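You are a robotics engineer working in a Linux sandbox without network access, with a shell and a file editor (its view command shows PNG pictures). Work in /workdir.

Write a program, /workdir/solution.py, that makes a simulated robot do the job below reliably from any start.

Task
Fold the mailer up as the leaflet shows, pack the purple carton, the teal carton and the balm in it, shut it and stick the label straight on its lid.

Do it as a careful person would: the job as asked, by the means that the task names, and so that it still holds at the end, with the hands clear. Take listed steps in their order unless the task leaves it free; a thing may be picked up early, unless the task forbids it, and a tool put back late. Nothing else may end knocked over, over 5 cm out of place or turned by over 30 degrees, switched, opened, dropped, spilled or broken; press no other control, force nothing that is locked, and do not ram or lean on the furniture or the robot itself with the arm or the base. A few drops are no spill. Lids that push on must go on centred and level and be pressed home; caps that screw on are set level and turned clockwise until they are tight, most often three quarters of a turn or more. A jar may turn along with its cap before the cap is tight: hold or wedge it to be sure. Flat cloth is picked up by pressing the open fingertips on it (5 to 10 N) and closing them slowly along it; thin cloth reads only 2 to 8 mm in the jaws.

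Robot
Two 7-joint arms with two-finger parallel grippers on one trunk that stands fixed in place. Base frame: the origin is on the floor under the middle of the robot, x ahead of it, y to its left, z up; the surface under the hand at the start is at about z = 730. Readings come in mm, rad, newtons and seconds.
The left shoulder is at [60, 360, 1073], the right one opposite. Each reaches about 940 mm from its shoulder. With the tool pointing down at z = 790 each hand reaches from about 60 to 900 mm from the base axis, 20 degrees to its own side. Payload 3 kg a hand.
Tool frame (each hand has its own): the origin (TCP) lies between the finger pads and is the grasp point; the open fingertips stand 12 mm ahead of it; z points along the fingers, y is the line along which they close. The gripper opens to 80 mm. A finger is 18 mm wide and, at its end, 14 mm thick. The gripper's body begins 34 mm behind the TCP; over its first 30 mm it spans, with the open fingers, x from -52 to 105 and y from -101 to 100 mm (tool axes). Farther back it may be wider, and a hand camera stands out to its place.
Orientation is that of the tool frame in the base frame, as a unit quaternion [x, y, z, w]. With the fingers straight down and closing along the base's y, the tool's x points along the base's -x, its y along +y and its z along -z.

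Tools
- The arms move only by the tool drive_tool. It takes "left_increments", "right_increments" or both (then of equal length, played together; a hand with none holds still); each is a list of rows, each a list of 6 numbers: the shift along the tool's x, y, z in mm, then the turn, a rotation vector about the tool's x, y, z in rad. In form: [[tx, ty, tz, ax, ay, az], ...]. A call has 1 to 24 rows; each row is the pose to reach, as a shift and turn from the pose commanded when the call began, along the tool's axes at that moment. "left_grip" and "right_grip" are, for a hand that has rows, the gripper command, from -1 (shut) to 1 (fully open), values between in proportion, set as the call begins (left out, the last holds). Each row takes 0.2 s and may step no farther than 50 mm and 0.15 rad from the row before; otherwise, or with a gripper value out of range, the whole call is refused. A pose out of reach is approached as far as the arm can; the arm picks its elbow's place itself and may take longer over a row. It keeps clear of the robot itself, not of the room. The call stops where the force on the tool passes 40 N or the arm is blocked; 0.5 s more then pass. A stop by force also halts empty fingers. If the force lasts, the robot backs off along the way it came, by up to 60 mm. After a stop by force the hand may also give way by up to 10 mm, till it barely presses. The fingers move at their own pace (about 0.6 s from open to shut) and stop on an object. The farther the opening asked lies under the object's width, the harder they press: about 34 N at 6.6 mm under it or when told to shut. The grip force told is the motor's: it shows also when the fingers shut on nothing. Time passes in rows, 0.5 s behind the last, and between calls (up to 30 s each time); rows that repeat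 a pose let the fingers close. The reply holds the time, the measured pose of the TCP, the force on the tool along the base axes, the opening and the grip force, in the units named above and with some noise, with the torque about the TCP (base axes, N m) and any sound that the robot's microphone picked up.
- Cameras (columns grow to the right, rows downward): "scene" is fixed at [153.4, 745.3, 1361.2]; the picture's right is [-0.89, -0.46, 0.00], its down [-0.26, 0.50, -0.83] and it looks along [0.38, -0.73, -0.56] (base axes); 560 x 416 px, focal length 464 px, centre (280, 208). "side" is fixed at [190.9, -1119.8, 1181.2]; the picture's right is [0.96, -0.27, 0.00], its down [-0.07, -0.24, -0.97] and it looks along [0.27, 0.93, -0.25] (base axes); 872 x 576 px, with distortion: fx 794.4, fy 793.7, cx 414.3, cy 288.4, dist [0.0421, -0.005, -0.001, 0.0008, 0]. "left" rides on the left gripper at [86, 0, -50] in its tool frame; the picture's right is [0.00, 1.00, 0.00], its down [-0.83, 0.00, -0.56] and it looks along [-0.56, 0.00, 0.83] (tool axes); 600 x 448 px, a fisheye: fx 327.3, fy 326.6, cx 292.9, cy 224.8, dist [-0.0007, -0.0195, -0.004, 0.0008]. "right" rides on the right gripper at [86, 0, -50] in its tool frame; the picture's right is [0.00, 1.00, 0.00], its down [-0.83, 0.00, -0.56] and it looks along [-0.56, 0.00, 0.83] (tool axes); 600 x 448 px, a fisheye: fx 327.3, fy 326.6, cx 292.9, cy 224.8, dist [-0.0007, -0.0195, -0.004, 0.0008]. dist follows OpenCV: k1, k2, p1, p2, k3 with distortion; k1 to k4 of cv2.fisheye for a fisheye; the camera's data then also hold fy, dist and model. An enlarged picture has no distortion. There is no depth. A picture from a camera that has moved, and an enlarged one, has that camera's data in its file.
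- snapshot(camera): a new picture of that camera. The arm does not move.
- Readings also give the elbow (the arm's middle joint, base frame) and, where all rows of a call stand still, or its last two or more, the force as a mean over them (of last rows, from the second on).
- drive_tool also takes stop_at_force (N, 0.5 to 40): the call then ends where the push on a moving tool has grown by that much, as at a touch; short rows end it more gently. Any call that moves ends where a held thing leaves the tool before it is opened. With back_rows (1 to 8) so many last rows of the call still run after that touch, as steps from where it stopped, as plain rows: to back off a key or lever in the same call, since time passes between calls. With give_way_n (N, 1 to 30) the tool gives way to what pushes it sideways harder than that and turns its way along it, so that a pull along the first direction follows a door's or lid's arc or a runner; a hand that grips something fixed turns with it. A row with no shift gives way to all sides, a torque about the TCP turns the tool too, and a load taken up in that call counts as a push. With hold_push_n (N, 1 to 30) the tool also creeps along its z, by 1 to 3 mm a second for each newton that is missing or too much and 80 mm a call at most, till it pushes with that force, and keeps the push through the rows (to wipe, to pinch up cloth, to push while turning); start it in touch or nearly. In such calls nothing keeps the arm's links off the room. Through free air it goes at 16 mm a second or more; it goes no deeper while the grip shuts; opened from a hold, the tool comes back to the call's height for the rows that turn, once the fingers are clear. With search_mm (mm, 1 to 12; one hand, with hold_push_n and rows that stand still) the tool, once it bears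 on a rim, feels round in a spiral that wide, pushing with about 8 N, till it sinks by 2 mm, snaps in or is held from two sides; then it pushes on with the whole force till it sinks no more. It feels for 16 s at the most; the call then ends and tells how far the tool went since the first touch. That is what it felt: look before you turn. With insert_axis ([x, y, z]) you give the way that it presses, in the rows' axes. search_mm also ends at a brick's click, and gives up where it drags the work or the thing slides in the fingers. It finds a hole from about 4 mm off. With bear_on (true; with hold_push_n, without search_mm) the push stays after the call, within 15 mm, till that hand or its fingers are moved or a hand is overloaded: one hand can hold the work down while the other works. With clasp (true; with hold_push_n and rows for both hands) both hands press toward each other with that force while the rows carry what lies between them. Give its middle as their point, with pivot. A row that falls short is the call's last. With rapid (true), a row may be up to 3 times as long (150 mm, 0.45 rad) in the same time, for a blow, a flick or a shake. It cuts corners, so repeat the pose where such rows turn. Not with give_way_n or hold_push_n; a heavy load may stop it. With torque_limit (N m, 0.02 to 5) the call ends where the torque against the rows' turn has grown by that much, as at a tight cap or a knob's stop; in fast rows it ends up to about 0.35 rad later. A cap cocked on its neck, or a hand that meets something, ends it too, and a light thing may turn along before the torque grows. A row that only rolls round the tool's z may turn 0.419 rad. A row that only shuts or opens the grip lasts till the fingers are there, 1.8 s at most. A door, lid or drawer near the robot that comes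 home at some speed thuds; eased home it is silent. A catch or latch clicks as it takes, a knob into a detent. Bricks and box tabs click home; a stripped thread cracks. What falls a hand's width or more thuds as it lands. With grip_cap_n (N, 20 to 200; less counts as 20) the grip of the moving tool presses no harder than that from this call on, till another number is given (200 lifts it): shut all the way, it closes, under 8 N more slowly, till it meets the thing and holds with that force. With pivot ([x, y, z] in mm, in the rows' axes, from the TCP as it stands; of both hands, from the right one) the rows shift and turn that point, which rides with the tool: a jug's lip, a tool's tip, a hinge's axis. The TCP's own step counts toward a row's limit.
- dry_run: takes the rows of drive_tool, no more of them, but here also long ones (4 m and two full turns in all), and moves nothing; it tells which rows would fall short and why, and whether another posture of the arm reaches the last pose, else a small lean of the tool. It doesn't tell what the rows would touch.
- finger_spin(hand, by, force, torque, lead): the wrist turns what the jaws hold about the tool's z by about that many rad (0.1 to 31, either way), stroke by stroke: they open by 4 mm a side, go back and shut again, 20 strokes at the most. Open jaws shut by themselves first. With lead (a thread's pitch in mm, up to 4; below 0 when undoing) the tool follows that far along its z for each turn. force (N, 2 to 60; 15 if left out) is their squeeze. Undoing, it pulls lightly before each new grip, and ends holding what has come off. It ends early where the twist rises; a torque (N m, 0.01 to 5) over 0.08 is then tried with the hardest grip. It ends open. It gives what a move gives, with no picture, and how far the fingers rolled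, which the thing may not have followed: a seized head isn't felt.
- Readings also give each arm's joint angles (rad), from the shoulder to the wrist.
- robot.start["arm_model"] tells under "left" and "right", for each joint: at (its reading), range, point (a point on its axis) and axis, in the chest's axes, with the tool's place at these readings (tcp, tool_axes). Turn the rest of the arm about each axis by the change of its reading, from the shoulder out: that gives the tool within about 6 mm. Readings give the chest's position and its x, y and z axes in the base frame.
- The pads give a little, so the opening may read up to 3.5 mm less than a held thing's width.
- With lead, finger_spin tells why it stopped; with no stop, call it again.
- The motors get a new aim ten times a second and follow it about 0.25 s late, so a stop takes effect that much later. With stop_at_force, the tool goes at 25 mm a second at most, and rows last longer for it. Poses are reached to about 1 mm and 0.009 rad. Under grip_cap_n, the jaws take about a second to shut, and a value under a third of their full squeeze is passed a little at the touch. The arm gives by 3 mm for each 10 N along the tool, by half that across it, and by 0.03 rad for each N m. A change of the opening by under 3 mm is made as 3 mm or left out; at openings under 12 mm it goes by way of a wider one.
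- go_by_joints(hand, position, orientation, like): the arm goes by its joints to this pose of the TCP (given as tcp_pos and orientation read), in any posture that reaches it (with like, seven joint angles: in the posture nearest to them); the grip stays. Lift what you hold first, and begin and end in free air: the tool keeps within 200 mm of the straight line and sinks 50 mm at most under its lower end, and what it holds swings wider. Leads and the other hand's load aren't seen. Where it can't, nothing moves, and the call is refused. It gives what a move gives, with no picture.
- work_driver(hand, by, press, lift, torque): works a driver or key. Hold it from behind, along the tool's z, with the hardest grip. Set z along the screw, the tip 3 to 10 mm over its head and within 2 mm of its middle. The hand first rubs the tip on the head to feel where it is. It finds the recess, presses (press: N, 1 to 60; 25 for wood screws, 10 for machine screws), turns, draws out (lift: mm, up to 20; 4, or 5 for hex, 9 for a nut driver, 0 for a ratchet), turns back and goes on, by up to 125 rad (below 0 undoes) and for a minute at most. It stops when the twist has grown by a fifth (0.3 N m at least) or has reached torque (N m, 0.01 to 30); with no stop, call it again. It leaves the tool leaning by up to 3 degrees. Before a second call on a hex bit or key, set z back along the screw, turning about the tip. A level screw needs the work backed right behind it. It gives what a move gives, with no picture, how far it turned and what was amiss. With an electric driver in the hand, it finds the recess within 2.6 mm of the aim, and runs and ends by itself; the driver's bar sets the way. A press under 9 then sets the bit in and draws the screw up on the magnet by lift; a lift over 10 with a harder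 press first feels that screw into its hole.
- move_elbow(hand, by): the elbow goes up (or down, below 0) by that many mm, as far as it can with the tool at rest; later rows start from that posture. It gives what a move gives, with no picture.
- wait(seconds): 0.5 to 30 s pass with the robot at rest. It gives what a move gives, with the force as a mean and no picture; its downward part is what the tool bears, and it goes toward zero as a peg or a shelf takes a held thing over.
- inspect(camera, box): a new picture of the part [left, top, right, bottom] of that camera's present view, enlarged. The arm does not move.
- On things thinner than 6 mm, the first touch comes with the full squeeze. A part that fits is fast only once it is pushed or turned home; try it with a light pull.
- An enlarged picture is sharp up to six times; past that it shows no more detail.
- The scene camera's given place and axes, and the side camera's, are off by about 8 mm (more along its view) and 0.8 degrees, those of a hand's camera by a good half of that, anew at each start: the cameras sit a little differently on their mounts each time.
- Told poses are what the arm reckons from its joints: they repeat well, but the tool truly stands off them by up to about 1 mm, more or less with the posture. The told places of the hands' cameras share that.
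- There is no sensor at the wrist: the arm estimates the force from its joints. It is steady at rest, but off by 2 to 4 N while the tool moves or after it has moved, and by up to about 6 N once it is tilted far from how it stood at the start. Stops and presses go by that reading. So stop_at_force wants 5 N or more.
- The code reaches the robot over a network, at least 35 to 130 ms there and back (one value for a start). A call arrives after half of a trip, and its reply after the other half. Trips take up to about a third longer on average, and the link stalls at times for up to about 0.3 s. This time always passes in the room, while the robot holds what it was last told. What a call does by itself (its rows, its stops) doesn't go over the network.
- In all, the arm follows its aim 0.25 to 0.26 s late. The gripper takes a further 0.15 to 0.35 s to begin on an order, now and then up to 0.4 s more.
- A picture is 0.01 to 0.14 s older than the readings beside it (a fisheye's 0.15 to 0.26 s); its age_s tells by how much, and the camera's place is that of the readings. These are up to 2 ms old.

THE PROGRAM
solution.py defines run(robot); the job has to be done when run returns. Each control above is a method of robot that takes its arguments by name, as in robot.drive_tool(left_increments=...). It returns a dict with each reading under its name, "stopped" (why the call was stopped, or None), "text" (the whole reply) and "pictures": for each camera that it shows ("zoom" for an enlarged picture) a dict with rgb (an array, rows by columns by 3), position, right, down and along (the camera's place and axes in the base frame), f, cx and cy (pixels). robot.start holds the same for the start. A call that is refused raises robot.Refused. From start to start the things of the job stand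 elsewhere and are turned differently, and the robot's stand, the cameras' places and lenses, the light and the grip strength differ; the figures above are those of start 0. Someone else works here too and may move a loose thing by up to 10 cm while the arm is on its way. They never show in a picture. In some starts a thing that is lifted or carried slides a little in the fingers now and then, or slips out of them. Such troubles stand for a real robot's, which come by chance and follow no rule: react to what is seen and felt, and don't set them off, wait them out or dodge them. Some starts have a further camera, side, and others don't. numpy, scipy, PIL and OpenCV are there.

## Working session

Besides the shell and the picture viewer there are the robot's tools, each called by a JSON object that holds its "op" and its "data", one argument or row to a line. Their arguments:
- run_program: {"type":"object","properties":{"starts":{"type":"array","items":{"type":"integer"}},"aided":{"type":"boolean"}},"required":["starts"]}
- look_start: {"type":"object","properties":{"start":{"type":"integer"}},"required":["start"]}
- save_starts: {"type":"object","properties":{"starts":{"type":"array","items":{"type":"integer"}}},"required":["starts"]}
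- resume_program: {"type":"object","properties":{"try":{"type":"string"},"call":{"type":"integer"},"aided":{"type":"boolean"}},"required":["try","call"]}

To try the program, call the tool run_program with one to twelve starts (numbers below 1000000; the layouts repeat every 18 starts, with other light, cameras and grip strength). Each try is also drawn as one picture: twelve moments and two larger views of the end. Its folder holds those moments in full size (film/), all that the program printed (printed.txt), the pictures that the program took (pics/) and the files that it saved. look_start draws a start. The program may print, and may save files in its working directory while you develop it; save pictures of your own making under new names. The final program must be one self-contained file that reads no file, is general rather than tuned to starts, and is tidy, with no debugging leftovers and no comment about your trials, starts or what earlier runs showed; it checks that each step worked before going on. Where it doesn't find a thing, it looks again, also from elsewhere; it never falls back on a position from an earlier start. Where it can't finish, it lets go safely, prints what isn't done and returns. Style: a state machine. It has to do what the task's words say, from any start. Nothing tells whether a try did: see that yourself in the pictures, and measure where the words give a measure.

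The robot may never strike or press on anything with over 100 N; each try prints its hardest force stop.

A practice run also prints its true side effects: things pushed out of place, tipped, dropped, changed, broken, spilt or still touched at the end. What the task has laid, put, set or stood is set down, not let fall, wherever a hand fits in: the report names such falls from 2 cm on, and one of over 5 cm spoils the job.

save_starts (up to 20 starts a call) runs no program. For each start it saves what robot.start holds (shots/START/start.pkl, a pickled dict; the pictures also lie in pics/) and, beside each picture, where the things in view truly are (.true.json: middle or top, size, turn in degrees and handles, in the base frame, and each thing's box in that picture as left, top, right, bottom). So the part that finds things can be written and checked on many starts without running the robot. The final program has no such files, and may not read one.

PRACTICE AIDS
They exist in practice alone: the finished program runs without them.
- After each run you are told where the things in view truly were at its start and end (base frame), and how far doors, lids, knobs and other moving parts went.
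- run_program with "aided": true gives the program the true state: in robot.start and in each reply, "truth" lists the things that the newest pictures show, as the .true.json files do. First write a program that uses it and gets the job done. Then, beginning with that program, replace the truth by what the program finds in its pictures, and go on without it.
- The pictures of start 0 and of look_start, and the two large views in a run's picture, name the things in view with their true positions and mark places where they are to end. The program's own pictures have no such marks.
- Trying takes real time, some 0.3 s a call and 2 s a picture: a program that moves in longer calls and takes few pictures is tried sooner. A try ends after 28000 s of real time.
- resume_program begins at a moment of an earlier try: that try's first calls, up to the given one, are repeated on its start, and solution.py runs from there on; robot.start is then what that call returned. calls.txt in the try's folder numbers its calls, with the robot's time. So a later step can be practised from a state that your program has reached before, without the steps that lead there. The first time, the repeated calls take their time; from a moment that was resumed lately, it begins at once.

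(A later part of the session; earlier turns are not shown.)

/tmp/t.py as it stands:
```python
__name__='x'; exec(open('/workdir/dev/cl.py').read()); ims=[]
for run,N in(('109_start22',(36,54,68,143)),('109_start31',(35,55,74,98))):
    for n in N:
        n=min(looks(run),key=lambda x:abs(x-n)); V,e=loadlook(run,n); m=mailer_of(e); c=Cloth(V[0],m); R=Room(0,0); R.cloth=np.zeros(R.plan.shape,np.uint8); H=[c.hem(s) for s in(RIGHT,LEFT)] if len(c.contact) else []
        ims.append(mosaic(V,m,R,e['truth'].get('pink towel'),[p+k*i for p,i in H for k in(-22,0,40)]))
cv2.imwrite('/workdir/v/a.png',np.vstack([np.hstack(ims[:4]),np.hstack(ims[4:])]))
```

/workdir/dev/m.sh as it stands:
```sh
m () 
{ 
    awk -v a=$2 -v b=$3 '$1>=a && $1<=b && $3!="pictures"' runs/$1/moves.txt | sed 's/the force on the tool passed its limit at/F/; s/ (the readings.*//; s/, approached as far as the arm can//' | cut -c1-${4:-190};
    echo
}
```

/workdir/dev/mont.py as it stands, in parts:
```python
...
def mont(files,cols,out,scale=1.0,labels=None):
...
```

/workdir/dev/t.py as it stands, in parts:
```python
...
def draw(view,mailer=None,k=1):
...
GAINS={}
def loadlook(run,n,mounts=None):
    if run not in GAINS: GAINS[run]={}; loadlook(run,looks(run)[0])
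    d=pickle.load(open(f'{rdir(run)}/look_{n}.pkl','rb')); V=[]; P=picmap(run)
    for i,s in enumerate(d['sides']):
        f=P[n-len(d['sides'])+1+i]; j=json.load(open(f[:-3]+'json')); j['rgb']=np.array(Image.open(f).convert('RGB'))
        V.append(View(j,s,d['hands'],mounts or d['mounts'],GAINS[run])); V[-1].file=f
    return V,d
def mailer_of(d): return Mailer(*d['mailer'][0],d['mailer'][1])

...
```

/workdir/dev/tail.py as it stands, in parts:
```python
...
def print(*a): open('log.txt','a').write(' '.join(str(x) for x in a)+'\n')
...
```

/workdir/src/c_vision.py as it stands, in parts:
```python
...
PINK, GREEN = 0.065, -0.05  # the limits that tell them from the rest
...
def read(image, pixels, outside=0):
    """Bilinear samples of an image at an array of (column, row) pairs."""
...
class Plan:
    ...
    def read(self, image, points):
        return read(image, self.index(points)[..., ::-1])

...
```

View /workdir/runs/122_start232/film.png

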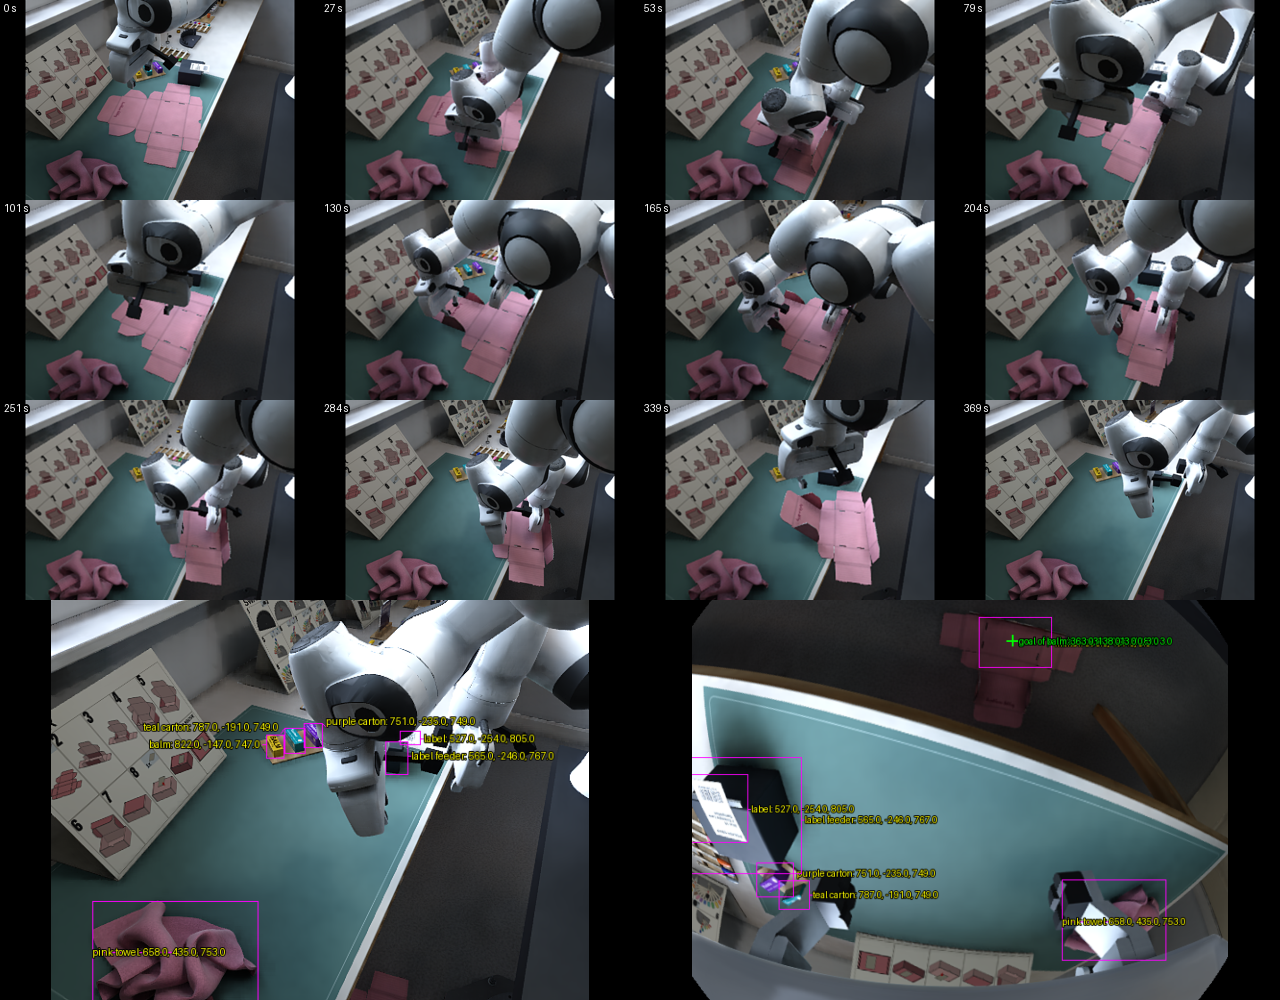

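```bash
cd /workdir && cut -c1-250 runs/122_start232/log.txt; . dev/m.sh; m 122_start232 76 148 230; sed -n '/def slide_to_edge/,/def fold_ears/p' src/g_job.py
```

```text
[0 0s/0] survey
   edge 395.7 label [527.0 -251.1 12.5] blank [540.6 50.3 14.4] None 90 [-1.3 1.3 10.7 0.3 0.1 -0.3] [5.5 3.1 -7.7 0.1 -0.5 -0.0]
[16 16s/21] slide_to_edge
   see 29 [483.4 127.2 0.6] s0.98 d0.4
[29 37s/50] fold_front
   see 47 [483.7 128.4 1.9] s1.00 d0.4 F=83
[47 70s/95] make_room lid fold_wings
   see 60 [469.5 80.1 -0.1] s0.99 d0.4
[60 85s/116] fold_wings
   see 72 [469.9 80.3 0.2] s0.99 d0.4 lw=7 rw=7
   see 85 [469.7 81.1 -0.0] s0.99 d0.4 lw=95 rw=94
[85 125s/167] fold_back
   see 103 [469.0 81.3 -0.7] s0.89 d0.3
   ! 113 carry_lid 419 stopped in row 11 (left hand): the held thing left the tool; the commanded pose is now the measured one
   shot 115
fold_back: the arm was stopped: stopped in row 11 (left hand): the held thing left the tool; the commanded pose is now the measured one
   see 122 [435.9 67.7 8.2] s0.76 d0.4 B=21
[122 186s/268] fold_back
   ! 132 carry_lid 419 stopped in row 13 (left hand): the force on the tool passed its limit at 42 N (the readings are from after the stop); the commanded pose is now the measured one
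   ! 134 carry_lid 419 stopped in row 10 (left hand): the force on the tool passed its limit at 43 N (the readings are from after the stop); the commanded pose is now the measured one
   shot 136
fold_back: the arm was stopped: stopped in row 10 (left hand): the force on the tool passed its limit at 43 N (the readings are from after the stop); the commanded pose is now the measured one
   see 145 [406.5 49.6 16.2] s0.65 d0.4 B=38 L=-26
   see 149 [406.8 50.1 16.2] s0.69 d0.3 B=37 L=-23
[149 228s/336] fold_back
   ! 159 carry_lid 419 stopped in row 6 (left hand): the force on the tool passed its limit at 40 N (the readings are from after the stop); the commanded pose is now the measured one
   ! 161 carry_lid 419 stopped in row 8 (left hand): the force on the tool passed its limit at 43 N (the readings are from after the stop); the commanded pose is now the measured one
   shot 163
fold_back: the arm was stopped: stopped in row 8 (left hand): the force on the tool passed its limit at 43 N (the readings are from after the stop); the commanded pose is now the measured one
   see 170 [398.5 46.0 17.1] s0.68 d0.4 B=31 L=-19
[170 260s/387] fold_back
   ! 180 carry_lid 419 stopped in row 9 (left hand): the force on the tool passed its limit at 45 N (the readings are from after the stop); the commanded pose is now the measured one
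   ! 182 carry_lid 419 stopped in row 8 (left hand): the force on the tool passed its limit at 41 N (the readings are from after the stop); the commanded pose is now the measured one
   shot 184
fold_back: the arm was stopped: stopped in row 8 (left hand): the force on the tool passed its limit at 41 N (the readings are from after the stop); the commanded pose is now the measured one
   see 193 [390.5 42.0 17.3] s0.66 d0.4 B=33 L=-23
[193 298s/444] fold_back
   ! 203 carry_lid 419 stopped in row 6 (left hand): the force on the tool passed its limit at 43 N (the readings are from after the stop); the commanded pose is now the measured one
   ! 205 carry_lid 419 stopped in row 8 (left hand): the force on the tool passed its limit at 42 N (the readings are from after the stop); the commanded pose is now the measured one
   shot 207
fold_back: the arm was stopped: stopped in row 8 (left hand): the force on the tool passed its limit at 42 N (the readings are from after the stop); the commanded pose is now the measured one
   see 216 [375.8 33.2 18.6] s0.62 d0.4 B=35 L=-28
   see 222 [376.1 34.0 18.6] s0.66 d0.3 B=36 L=-28
[222 340s/509] fold_back
   ! 232 carry_lid 419 stopped in row 7 (left hand): the force on the tool passed its limit at 40 N (the readings are from after the stop); the commanded pose is now the measured one
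   ! 234 carry_lid 419 stopped in row 7 (left hand): the force on the tool passed its limit at 41 N (the readings are from after the stop); the commanded pose is now the measured one
   shot 236
fold_back: the arm was stopped: stopped in row 7 (left hand): the force on the tool passed its limit at 41 N (the readings are from after the stop); the commanded pose is now the measured one
   ! 239 release 48 heard: thud
Not done: fold back, and the steps after it.
   towel [] []
END [241 369s/566]
77 110 fold_wings 384  L[199 156 9] F[1 1 2] w0.0 R[198 -156 10] F[0 0 0] w0.0
78 110 fold_wings 385  L[198 156 1] F[0 0 2] w0.0 R[198 -156 1] F[0 0 0] w0.0
79 116 fold_wings 389  L[198 55 10] F[-1 0 7] w0.0 R[198 -55 10] F[0 1 2] w0.0
80 118 fold_wings 390 
81 121 fold_wings 391  L[198 105 82] F[0 0 3] w0.0 R[198 -105 82] F[1 1 -1] w0.0
82 124 withdraw 105  L[42 200 260] F[0 -1 1] w79.9 R[40 -199 260] F[0 1 -1] w79.9
86 130 carry_lid 414  L[175 87 100] F[0 3 2] w40.0 R[34 -42 107] F[2 2 0] w79.9
90 134 carry_lid 415  L[176 87 20] F[1 0 2] w40.0 R[34 -41 17] F[1 2 0] w79.9
91 136 carry_lid 416  L[176 87 20] F[0 0 4] w3.0
92 137 carry_lid 417  R[34 -42 14] F[0 1 1] w79.9
93 138 carry_lid 417  R[34 -42 6] F[3 0 12] w79.5
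94 143 carry_lid 419  L[139 88 80] F[11 3 0] w3.0
95 146 carry_lid 420 
96 147 carry_lid 421  L[170 85 40] F[-6 1 4] w3.0
97 149 carry_lid 422  L[169 85 40] F[-1 1 2] w30.0
98 150 carry_lid 422  L[186 87 117] F[0 0 2] w30.0
99 152 carry_lid 423  R[33 -42 117] F[0 -1 -1] w79.9
100 155 withdraw 105  L[39 200 260] F[1 2 1] w79.9 R[40 -201 260] F[0 0 -1] w79.9
104 161 carry_lid 414  L[176 87 101] F[1 1 1] w40.0 R[-18 -42 107] F[1 0 -1] w79.9
108 165 carry_lid 415  L[176 87 21] F[1 1 3] w40.0 R[-18 -42 17] F[1 0 0] w79.9
109 166 carry_lid 416  L[176 87 20] F[1 0 2] w3.0
110 167 carry_lid 417  R[-18 -42 13] F[1 0 -1] w79.9
111 169 carry_lid 417  R[-19 -42 5] F[0 -2 13] w79.5
112 174 carry_lid 419  L[119 88 87] F[17 4 9] w3.0
113 177 carry_lid 419  L[74 87 70] F[0 1 2] w0.0 stopped in row 11 (left hand): the held thing left the tool; the commanded pose is now the measured one
116 179 release 44  L[74 87 70] F[0 0 1] w30.0
117 179 release 44  R[-23 -42 6] F[1 0 0] w79.9
118 182 release 48  L[95 88 189] F[0 1 0] w30.0 R[-26 -44 194] F[1 0 -2] w79.9
119 185 withdraw 105  L[39 200 260] F[0 0 2] w79.9 R[46 -203 262] F[0 0 -1] w79.9
123 191 carry_lid 414  L[164 87 137] F[0 -1 3] w40.0 R[-20 -42 108] F[0 0 -1] w79.9
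127 195 carry_lid 415  L[165 87 57] F[0 0 4] w40.0 R[-20 -42 17] F[0 0 0] w79.9
128 196 carry_lid 416  L[165 87 57] F[1 0 4] w3.0
129 197 carry_lid 417  R[-19 -42 13] F[0 1 -2] w79.9
130 199 carry_lid 417  R[-19 -42 5] F[2 -2 14] w79.5
131 204 carry_lid 419  L[111 89 84] F[13 8 6] w3.0
132 207 carry_lid 419  L[80 89 71] F[2 2 5] w3.0 stopped in row 13 (left hand): F 42 N
133 208 carry_lid 419  R[-23 -41 5] F[-11 -3 18] w79.2
134 211 carry_lid 419  L[77 88 70] F[3 2 4] w3.0 stopped in row 10 (left hand): F 43 N
137 213 release 44  L[77 87 71] F[1 2 4] w30.0
138 214 release 44  R[-23 -41 6] F[0 0 2] w79.9
139 216 release 48  L[92 89 188] F[0 2 2] w30.0 R[-28 -38 187] F[1 -1 -1] w79.9
140 220 withdraw 105  L[67 199 258] F[0 1 0] w79.9 R[10 -197 261] F[1 0 -1] w79.9
141 221 withdraw 108  L[69 199 260] F[0 1 0] w79.9 q[-0.14, -0.29, 0.34, 2.57, 0.13, 0.86, -1.29]
142 222 withdraw 108  R[12 -198 261] F[1 0 0] w79.9 q[0.02, -0.14, 0.48, 2.4, 0.09, 0.86, -0.95]
146 226 withdraw 105  L[64 169 330] F[-1 2 0] w79.9 R[16 -169 330] F[0 -1 -1] w79.9

    def slide_to_edge(self):
        """Slides the blank square to the robot, with its front wall over the table's edge."""
        edge = self.room.edge
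        for _ in range(10):
            goal = self.room.best_place("front", x_range=(edge + 80, edge + 110))
            x, y, yaw = self.mailer.place
            overhang = edge - moved(self.mailer.pose, [-LID_HINGE, -42, 0])[0]
            if abs(wrap(yaw)) < 4 and 9 < overhang < 50 and abs(x - goal[0]) < 25 and abs(y - goal[1]) < 20:
                return ("fold_front",)
            self.drag(self.room.route(self.mailer.place, goal)[1:6])
            self.observe()
            self.room.update(self.views, self.mailer)
        raise Trouble("the blank does not follow the fingers")

    def drag(self, places):
        arms, start = self.arms, self.mailer.place
        across = spin((0, 0, 1), -start[2] - wrap(places[-1][2] - start[2]) / 2)

        def hand(s, place, z):
            return on_table(*place) @ frame([30, 0, 0], across) @ touching(downward(-90 * s, 8), [0, s * 130, z])

        self.hover({s: hand(s, start, 90) for s in HAND}, 0)
        arms.both(lambda s: hand(s, start, 10), step=12)
        arms.both(lambda s: hand(s, start, -2), step=3)
        arms.both(lambda s: [hand(s, place, -2) for place in places], step=8, turn=0.03)
        self.mailer = self.mailer.copy(places[-1])
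        arms.both(lambda s: hand(s, places[-1], 60))

    def fold_front(self):
        """One hand holds the blank down; a finger of the other lifts the front wall and overbends it."""
        if self.angle("front") > 76:
            return ("make_room", "lid", "fold_wings")
        if self.angle("front") < 12 and moved(self.mailer.pose, [-LID_HINGE, -42, 0])[0] > self.room.edge - 6:
            return ("slide_to_edge",)
        arms, box, gap, start = self.arms, self.mailer.pose, 56, max(0, self.angle("front") - 5)
        hold = box @ touching(downward(-90, -5, 22), [39, 55, 2], 80)

        def lift(a, bite=0.0):
            depth, radius = (7, 62.5 - bite) if a <= 78 else (0, np.interp(a, [78, 110], [55.5, 46]))
            place = [-HALF_DEPTH - radius * cos(a) - 1.5 * sin(a), -42, 1.5 + radius * sin(a) - 1.5 * cos(a)]
            return box @ put(downward(90, -12, -15), [0, gap / 2, 12 - depth], place)

        self.hover({LEFT: up(hold, 80), RIGHT: up(lift(start, -8), 80)}, {LEFT: 80, RIGHT: gap})
        arms.move({LEFT: up(hold, 8), RIGHT: up(lift(start, -8), 20)})
        arms.press(LEFT, hold, 8)
        self.expect({"front": 85}, sweep_of("front", 0, 100))
        arms.go(RIGHT, [lift(start, bite) for bite in (-8, 0, 3)], step=8)
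        angles = [a for a in (5, 10, 15, 20, 30, 40, 50, 60, 70, 78, 90, 100, 110, 120, 130, 152) if a > start]
        arms.go(RIGHT, [lift(a, np.interp(a, [15, 45], [3, 0])) for a in angles], step=8)
        arms.wait(6)
        arms.go(RIGHT, [lift(a) for a in (137, 122, 107, 92)] + [lift(70, -6)], step=14)
        arms.both(lambda s: up(arms.aim[s], 90))
        self.observe()
        self.require(self.angle("front") > 76, "the front wall does not stand")
        return ("make_room", "lid", "fold_wings")

    def make_room(self, part, *then):
        """Takes the mailer to where the next part of the job has room."""
        for _ in range(3):
            start, goal = self.mailer.place, self.room.best_place(part)
            if np.abs(start[:2] - goal[:2]).max() < 9 and abs(wrap(start[2] - goal[2])) < 3:
                break
            self.slide_box(goal)
        return then

    def slide_box(self, goal):
        """Slides the mailer by its front wall."""
        arms, box, pinch = self.arms, self.mailer.pose, front_pinch(RIGHT, -32, self.angle("front"), z=40)
        watch = self.lookout(LEFT, side=220 + max(0, goal[1] - box[1, 3]))
        self.hover({LEFT: watch, RIGHT: up(box @ pinch, 70)}, {RIGHT: 44}, grip_cap_n=200)
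        arms.go(RIGHT, box @ pinch, step=15)
        self.pinch(RIGHT)
        arms.go(RIGHT, on_table(*goal) @ pinch, step=10, turn=0.04)
        self.mailer = self.mailer.copy(goal)
        arms.let_go(RIGHT)
        self.observe()
        self.room.update(self.views, self.mailer)

    def fold_wings(self):
        """Both hands squeeze the lid's wings up by their edges, then push them over."""
        arms, box, u, length, gap = self.arms, self.mailer.pose, 198, 54, 60

        def least():
            return min(self.angle("wing", s) for s in HAND)

        def edge(s, a, bite):
            place = [u, s * (WING_HINGE + (length - bite) * cos(a) + 1.5 * sin(a)), (length - bite) * sin(a) + 0.5]
            return box @ put(downward(0, 0, s * 4), [0, s * gap / 2, 12], place)

        def push(s, a, radius, lower=12.0):
            v, z = WING_HINGE + radius * cos(a) + 1.5 * sin(a), 1.5 + radius * sin(a) - 1.5 * cos(a) - lower
            return box @ put(downward(-90 * s, 0, s * max(0, a - 90) * 0.2), [-9, 0, 12], [u, s * v, max(1, z)])

        if least() > 80:
            return ("fold_back",)
        if least() < 6:
            self.hover({s: up(edge(s, 0, -6), 60) for s in HAND}, gap)
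            arms.both(lambda s: up(edge(s, 0, -6), 6))
            self.expect({("wing", s): 10 for s in HAND}, *(sweep_of(("wing", s), 0, 30) for s in HAND))
            arms.both(lambda s: [edge(s, 0, -6), edge(s, 0, 6.5)], step=4)
            arms.both(lambda s: [edge(s, a, 6.5) for a in (8, 16, 24, 31)], step=5)
            arms.both(lambda s: [edge(s, 20, 1), edge(s, 12, -8), up(edge(s, 12, -8), 35)], step=12)
            self.observe()
            self.require(least() >= 6, "a wing does not rise")
            box = self.mailer.pose
        self.hover({s: up(push(s, 0, length + 6), 60) for s in HAND}, 0)
        arms.both(lambda s: up(push(s, 0, length + 6), 8))
        arms.both(lambda s: push(s, 0, length + 6), step=4)
        self.expect({("wing", s): 96 for s in HAND}, *(sweep_of(("wing", s), 0, 120, 12) for s in HAND))
        rising = [(a, length - bite) for a, bite in ((5, 1), (15, 2), (30, 2), (45, 1), (60, 0), (75, 0))]
        falling = [(a, 42, 0) for a in (90, 100, 110, 120, 130, 140, 150, 158, 162, 165, 167, 169)]
        arms.both(lambda s: [push(s, *p) for p in rising + falling], step=8)
        arms.wait(2)
        arms.both(lambda s: [push(s, a, 42, 0) for a in range(160, 79, -20)] + [up(push(s, 80, 42, 0), 40)], step=16)
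        self.observe()
        self.require(least() > 80, "a wing does not stand")
        return ("fold_back",)

    def fold_back(self):
        """Breaks the creases of the back wall first, takes a new grip and then overbends them."""
        if self.angle("back") < 6:
            self.carry_lid(25, (8, 16, 24, 32, 40, 50, 60, 70), 2, (45, 20))
        if self.angle("back") < 58:
            self.carry_lid(-27, (16, 24, 32, 40, 50, 65, 80, 100, 115, 128, 140, 150), 7, (130, 110, 90))
        self.require(self.angle("back") >= 58, "the back wall does not stand")
        return ("make_room", "sides", "fold_ears", RIGHT)

    def carry_lid(self, hold_at, forth, seconds, back):
        """One hand holds the base down; the other carries the level lid over it by a wing, and back."""
        arms, box = self.arms, self.mailer.pose
        start, slope = self.angle("back"), self.angle("back") + self.angle("lid")
        hold = box @ touching(downward(0, -6, 3.5), [hold_at, 11, CARD], 80)

        def wing(wall, lid_slope=0.0):
            return box @ lid_frame(wall, lid_slope) @ put(downward(0, 24), TIP, [LID_HINGE + 52, WING_HINGE, 19])

        self.hover({LEFT: up(wing(start, slope), 80), RIGHT: up(hold, 100)}, {LEFT: 40, RIGHT: 80})
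        arms.move({LEFT: wing(start, slope), RIGHT: up(hold, 10)}, step=15)
        self.pinch(LEFT)
        arms.press(RIGHT, hold, 9)
        self.expect({"back": 0.8 * back[-1], "lid": -back[-1], ("wing", LEFT): 90}, back_shapes())
        arms.go(LEFT, [wing(a) for a in forth if a > start], step=5)
        arms.wait(seconds)
        arms.go(LEFT, [wing(a) for a in back], step=10)
        arms.let_go(LEFT)
        arms.go(RIGHT, up(hold, 110))
        self.observe()

    def fold_ears(self, s):
```

```bash
cd /workdir && sed -n '/crease_tuck/,$p' runs/122_start217/log.txt | cut -c1-200; grep -h " L=" runs/1{19,20,22}*/log.txt | grep -o "L=[0-9][0-9/]* \(T=[0-9/]*\)\?" | sort | uniq -c | sort -k2 | tail -40
```

```text
[403 668s/1096] make_room shutting crease_tuck
[403 668s/1096] crease_tuck
   see 407 [453.0 113.1 -0.1] s0.88 d0.4
   see 430 [452.6 116.5 -0.2] s0.84 d0.4 L=-68 T=75
[430 711s/1185] shut_lid
   see 461 [448.3 118.8 -0.0] s0.78 d0.4 L=10 T=89
   shot 463
shut_lid: the lid does not stay shut
   see 467 [448.0 118.8 -0.0] s0.77 d0.4
[467 771s/1302] shut_lid
   see 492 [447.6 118.4 -0.4] s0.76 d0.5 L=14 T=99
   shot 494
shut_lid: the lid does not stay shut
   see 500 [447.6 118.7 -0.4] s0.76 d0.5
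[500 817s/1352] shut_lid
   see 525 [447.3 119.0 -0.8] s0.77 d0.4 L=14 T=99
   shot 527
shut_lid: the lid does not stay shut
   see 532 [447.1 119.0 -0.8] s0.79 d0.5
[532 862s/1405] shut_lid
   see 558 [446.5 118.6 -1.0] s0.78 d0.5 L=12 T=94
   shot 560
shut_lid: the lid does not stay shut
   see 566 [446.7 118.8 -0.9] s0.76 d0.5
[566 910s/1462] shut_lid
   see 592 [446.4 118.2 -1.0] s0.78 d0.5 L=12 T=95
   shot 594
shut_lid: the lid does not stay shut
   see 600 [446.6 118.7 -1.0] s0.79 d0.5
[600 957s/1514] shut_lid
   see 626 [446.0 118.5 -1.3] s0.77 d0.5 L=12 T=96
   shot 628
shut_lid: the lid does not stay shut
Not done: shut lid, and the steps after it.
   towel [] []
END [630 998s/1559]
      1 L=10 T=89
      1 L=12 T=94
      1 L=12 T=95
      1 L=12 T=96
      2 L=14 T=99
      2 L=85 T=90
      8 L=86 T=90
      1 L=86/91 T=90
      5 L=87 T=90
      1 L=88 T=75
      3 L=88 T=90
      3 L=89 T=90
      1 L=90 T=90
      1 L=90/91 T=90
```

```bash
cd /workdir && python - <<'E'
exec(open('/workdir/dev/t.py').read())
run='122_start217'
V,d=loadlook(run,461); m=mailer_of(d); print(GAINS[run],d['mounts'],d['unsure'][0][:3])
mont([draw(v,m) for v in V]+[cv2.cvtColor(np.clip((v.chroma-PINK)*1000+128,0,255).astype(np.uint8),cv2.COLOR_GRAY2BGR) for v in V],2,'v/a.png',1,['l','r','',''])
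E
sed -n '75,338p' src/c_vision.py
```

```text
{1: 0.9825539753546038, -1: 0.9739454335093208} {1: array([-2.4,  3.3, -4.3,  0.1,  0.2, -0.2]), -1: array([ 3.8,  1.7,  1.9,  0. , -0.1, -0.2])} [{'lid': -90.0}, {'lid': -80.0}, {'lid': -70.0}]
        local = moved(inv(self.camera), points)
        radius = np.hypot(local[..., 0], local[..., 1]) + 1e-9
        angle = np.minimum(np.arctan2(radius, local[..., 2]), 1.45)
        bent = angle * np.polyval([*self.lens[::-1], 1], angle ** 2)
        return local[..., :2] * (bent / radius)[..., None] * self.scale + self.centre

    def unhidden(self, hands):
        """1 where the picture shows the room, 0 on the hands and outside the lens's circle."""
        rows, columns = np.indices(self.chroma.shape)
        clear = (np.hypot(columns - self.centre[0], rows - self.centre[1]) < self.scale[0] * 0.98).astype(np.uint8)
        for side, (pose, width) in hands.items():
            for box in hand_boxes(width) + (CAMERA_AND_WRIST if side != self.side else []):
                points = moved(pose, box_edges(box))
                points = points[moved(inv(self.camera), points)[:, 2] > 15]
                if len(points) > 2:
                    cv2.fillConvexPoly(clear, cv2.convexHull(self.project(points).astype(np.int32)), 0)
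        return cv2.erode(clear, np.ones((13, 13), np.uint8), borderValue=0).astype(np.float32)

    def sees(self, pixels):
        return read(self.clear, pixels) > 0.99

    def draped(self, pose, width):
        """Whether something pink covers a fingertip of the camera's own hand."""
        tips = [[(9, s * (width / 2 + y), z) for y in (3, 7, 11) for z in (-4, 2, 8)] for s in (1, -1)]
        return np.median(read(self.chroma, self.project(moved(pose, tips))), 1).max() > 2 * PINK

    def silhouette(self, mailer):
        mask = np.zeros(self.chroma.shape, np.uint8)
        for name, pose in mailer.frames().items():
            corners = np.array(PANELS[name].outline, float)
            ring = np.linspace(corners, np.roll(corners, -1, 0), 8, endpoint=False, axis=1).reshape(-1, 2)
            for z in (0, CARD):
                pixels = self.project(moved(pose, at_height(ring, z)))
                cv2.fillPoly(mask, [np.round(pixels * 8).astype(np.int32)], 1, shift=3)
        return mask.astype(np.float32)

    def gradient(self, points, normals):
        """How many pixels each point's image moves along its normal for a mm along x, y and z."""
        here = self.project(points)
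        return np.stack([((self.project(points + 0.1 * axis) - here) * normals).sum(1) / 0.1 for axis in np.eye(3)], 1)

    def image_normals(self, points, outward, tangents):
        pixels = self.project(points)
        along = self.project(points + tangents) - pixels
        normals = along[:, ::-1] * (1, -1) / (np.linalg.norm(along, axis=1, keepdims=True) + 1e-9)
        return pixels, normals * np.sign(((self.project(points + outward) - pixels) * normals).sum(1))[:, None]


def steepest_fall(image, pixels, normals, reach, allowed=None):
    """Offset along each normal at which an image falls most steeply, and that fall per pixel."""
    steps = np.arange(-reach - 1, reach + 1.25, 0.5)
    profile = read(image, pixels[:, None] + steps[:, None] * normals[:, None])
    fall = profile[:, :-2] - profile[:, 2:]
    inner = fall[:, 1:-1]
    peaks = (inner >= fall[:, :-2]) & (inner >= fall[:, 2:])
    steps = steps[2:-2]
    if allowed:
        peaks &= allowed(pixels[:, None] + steps[:, None] * normals[:, None], normals[:, None])
    best = (inner * peaks * (1 - 0.3 * np.abs(steps) / reach)).argmax(1)
    rows = np.arange(len(best))
    a, b, c = (fall[rows, best + k] for k in range(3))
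    return steps[best] + np.clip(0.25 * (a - c) / np.minimum(a - 2 * b + c, -1e-6), -0.25, 0.25), b * peaks[rows, best]


def open_rim(view, mailer):
    """The points of the mailer's rim that stand against the room: panels, places, image normals."""
    eye, frames = view.camera[:3, 3], mailer.frames()
    names, points, outward, tangents = [], [], [], []
    for name, panel in PANELS.items():
        pose = frames[name]
        near_face = CARD if (eye - pose[:3, 3]) @ pose[:3, 2] > CARD / 2 else 0.0
        names += [name] * len(panel.rim)
        points.append(moved(pose, at_height(panel.rim, near_face)))
        outward.append(panel.outward @ pose[:3, :2].T)
        tangents.append(np.cross(outward[-1], pose[:3, 2]))
    points = np.vstack(points)
    pixels, normals = view.image_normals(points, np.vstack(outward), np.vstack(tangents))
    mask = view.silhouette(mailer)
    outside = np.maximum(read(mask, pixels + 4 * normals), read(mask, pixels + 7 * normals))
    index = np.flatnonzero(view.sees(pixels) & (read(mask, pixels - 3 * normals) > 0.9) & (outside < 0.1))
    return [names[i] for i in index], points[index], normals[index]


def rim_matches(view, mailer, reach):
    """The open rim, how far from each point the picture has the board's edge, and whether it has one."""
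    names, points, normals = open_rim(view, mailer)

    def board_against_room(at, normal):
        inner, outer = read(view.chroma, at - 3 * normal), read(view.chroma, at + 4 * normal)
        return (inner > PINK) & (outer < np.minimum(PINK, inner - 0.08)) & view.sees(at)

    offset, fall = steepest_fall(view.redness, view.project(points), normals, reach, board_against_room)
    return names, points, normals, offset, fall > 2


class Fit:
    """The mailer fitted to the outlines in some views.

    `slack` gives, for each crease that is fitted too, how far off its guess may be. With
    `calibrate` the cameras' places on their hands are fitted along with it.
    """

    def __init__(self, views, guess, slack=None, calibrate=False, reaches=(14, 10, 7, 5, 3, 3, 2)):
        self.mailer, self.views, slack = guess.copy(), views, slack or {}
        creases, sides = list(slack), [LEFT, RIGHT] * calibrate
        spread = np.array([15, 15, 6, *slack.values()] + [4, 4, 4, 0.5, 0.5, 0.5] * len(sides), float)
        drift = np.concatenate([np.zeros(3 + len(creases)), *(views[0].mounts[s] for s in sides)])
        for reach in reaches:
            rows, offsets = self.linearise(reach, creases, sides)
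            change = np.zeros(len(spread))
            for scale in (reach, reach / 2, reach / 3, reach / 4):
                weights = 0.3 / (1 + ((offsets - rows @ change) / max(scale, 0.7)) ** 2) ** 2 / max(1, reach / 3) ** 2
                normal = rows.T @ (rows * weights[:, None]) + np.diag(spread ** -2)
                change = np.linalg.solve(normal, rows.T @ (weights * offsets) - drift / spread ** 2)
            drift += change
            self.mailer.place += change[:3]
            for name, delta in zip(creases, change[3:]):
                self.mailer.angles[name] += delta
            for s, delta in zip(sides, change[3 + len(creases):].reshape(-1, 6)):
                views[0].mounts[s] += delta
        deviation = np.sqrt(np.diag(inv(normal)))
        self.doubt = max(deviation[0], deviation[1], 2 * deviation[2])
        self.count()

    def linearise(self, reach, creases, sides):
        frames, rows, offsets = self.mailer.frames(), [], []
        for view in self.views:
            names, points, normals, offset, found = rim_matches(view, self.mailer, reach)
            pull = view.gradient(points, normals)

            def turning(axis, centre):
                return np.radians((np.cross(axis, points - centre) * pull).sum(1))

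            columns = [pull[:, 0], pull[:, 1], turning((0, 0, 1), frames["base"][:3, 3])]
            for crease in creases:
                carried = {name for name in PANELS if crease in lineage(name)}
                axis, hinge = frames[crease][:3, :3] @ PANELS[crease].axis, moved(frames[crease], PANELS[crease].hinge)
                columns.append(turning(axis, hinge) * [name in carried for name in names])
            camera = view.camera
            for s in sides:
                own = float(s == view.side)
                columns += [-own * pull @ axis for axis in camera[:3, :3].T]
                columns += [-own * turning(axis, camera[:3, 3]) for axis in camera[:3, :3].T]
            rows.append(np.column_stack(columns)[found])
            offsets.append(offset[found])
        return np.vstack(rows), np.concatenate(offsets)

    def count(self):
        """For each panel, how many rim points should show and how many do."""
        self.expected, self.matched = dict.fromkeys(PANELS, 0), dict.fromkeys(PANELS, 0)
        for view in self.views:
            names, _, _, _, found = rim_matches(view, self.mailer, 2)
            for name, hit in zip(names, found):
                self.expected[name] += 1
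                self.matched[name] += int(hit)
        self.share = sum(self.matched.values()) / max(1, sum(self.expected.values()))


def best_folds(views, mailer, choices):
    """Takes from each list of possible crease angles the one whose shape covers the pink best."""
    pinks = [np.where(view.chroma > PINK, 1, -1) * view.clear for view in views]

    def cover(angles):
        surprise = sum(abs(angle - mailer.angles[name]) for name, angle in angles.items())
        shape = mailer.copy(angles=angles)
        return sum((view.silhouette(shape) * pink).sum() for view, pink in zip(views, pinks)) - 2 * surprise

    for choice in choices:
        mailer = mailer.copy(angles=max(choice, key=cover))
    return mailer


def search_mailer(views, mailer, span=132, turn=40):
    """A rough new place for a mailer that has been moved."""
    shifts = np.array([(x, y, 0) for x in range(-span, span + 1, 11) for y in range(-span, span + 1, 11)])
    best = (-np.inf,)
    for yaw in range(-turn, turn + 1, 5):
        turned, scores = mailer.copy(mailer.place + (0, 0, yaw)), 0
        for view in views:
            _, points, normals = open_rim(view, turned)
            pull = view.gradient(points, normals)[::2]
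            outward = 9 * pull / np.linalg.norm(pull, axis=1, keepdims=True)
            pink = np.where(view.chroma > PINK, 1, -1).astype(np.float32) * view.clear
            inner, outer = (read(pink, view.project(points[::2] + k * outward + shifts[:, None])) for k in (-1, 1))
            scores = scores + (inner - outer).sum(1) / max(1, len(pull))
        best = max(best, (scores.max(), *(turned.place + shifts[scores.argmax()])))
    return mailer.copy(best[1:])


class Plan:
    """A grid over the table; rows run along x and columns along y."""

    def __init__(self, x0, x1, y0, y1, cell):
        self.origin, self.cell = np.array([x0, y0], float), cell
        self.points = np.stack(np.meshgrid(np.arange(x0, x1, cell), np.arange(y0, y1, cell), indexing="ij"), -1)
        self.shape = self.points.shape[:2]

    def index(self, points):
        return (np.asarray(points)[..., :2] - self.origin) / self.cell

    def level(self, z):
        return np.dstack([self.points, np.full(self.shape, z)])

    def paint(self, polygons):
        mask = np.zeros(self.shape, np.uint8)
        for polygon in polygons:
            cv2.fillPoly(mask, [np.round(self.index(polygon)[:, ::-1] * 8).astype(np.int32)], 1, shift=3)
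        return mask

    def under(self, mailer):
        frames = mailer.frames()
        return self.paint([moved(frames[name], at_height(panel.outline, 0)) for name, panel in PANELS.items()])

    def gap(self, mask):
        """How far each cell is from a mask."""
        return cv2.distanceTransform(1 - mask, cv2.DIST_L2, 5) * self.cell

    def read(self, image, points):
        return read(image, self.index(points)[..., ::-1])

    def tally(self, views, z, feature):
        """The sum of a feature over the views that see each cell at height z, and their number."""
        total, seen = np.zeros(self.shape, np.float32), np.zeros(self.shape, np.float32)
        for view in views:
            pixels = view.project(self.level(z))
            visible = view.sees(pixels)
            total += read(feature(view).astype(np.float32), pixels) * visible
            seen += visible
        return total, seen

    def from_above(self, views, z, feature):
        total, seen = self.tally(views, z, feature)
        return total / np.maximum(seen, 1)

    def stamp(self, polygons, yaw):
        """Polygons turned by yaw, as a kernel with their origin in its middle."""
        reach = self.cell * (max(np.linalg.norm(p, axis=1).max() for p in polygons) // self.cell + 2)
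        around = Plan(-reach, reach + 1, -reach, reach + 1, self.cell)
        return around.paint([np.array(p) @ spin((0, 0, 1), yaw)[:2, :2].T for p in polygons]).astype(np.float32)

    @staticmethod
    def sweep(image, kernel, outside=0):
        """The sum of an image under a kernel, for the kernel's middle on each cell."""
        return cv2.filter2D(image - outside, -1, kernel, borderType=cv2.BORDER_CONSTANT) + outside * kernel.sum()

    def best_place(self, image, parts, score, yaws):
        """Score and (x, y, yaw) of the best place for a pattern; `score` gets each part's mean."""
        best = (-np.inf,)
        for yaw in yaws:
            kernels = [self.stamp(part, yaw) for part in parts]
            scores = score(*(self.sweep(image, k / k.sum()) for k in kernels))
            cell = np.unravel_index(scores.argmax(), self.shape)
            best = max(best, (scores[cell], *self.points[cell], yaw))
        return best[0], np.array(best[1:], float)


def find_blank(views):
    """A rough place of the flat blank, by sliding its shape over the pink seen from above."""
    plan = Plan(100, 1000, -400, 750, 5)
    pink = plan.from_above(views, TABLE + CARD, lambda view: np.where(view.chroma > PINK, 1, -1))
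    shape = [panel.outline for panel in PANELS.values()]
    wider = [np.array(p) + 20 * heading(a) for p in shape for a in range(0, 360, 45)]
    _, place = plan.best_place(pink, [shape, wider], lambda card, both: card - 0.66 * both, range(-180, 180, 4))
    return Mailer(*place)
```

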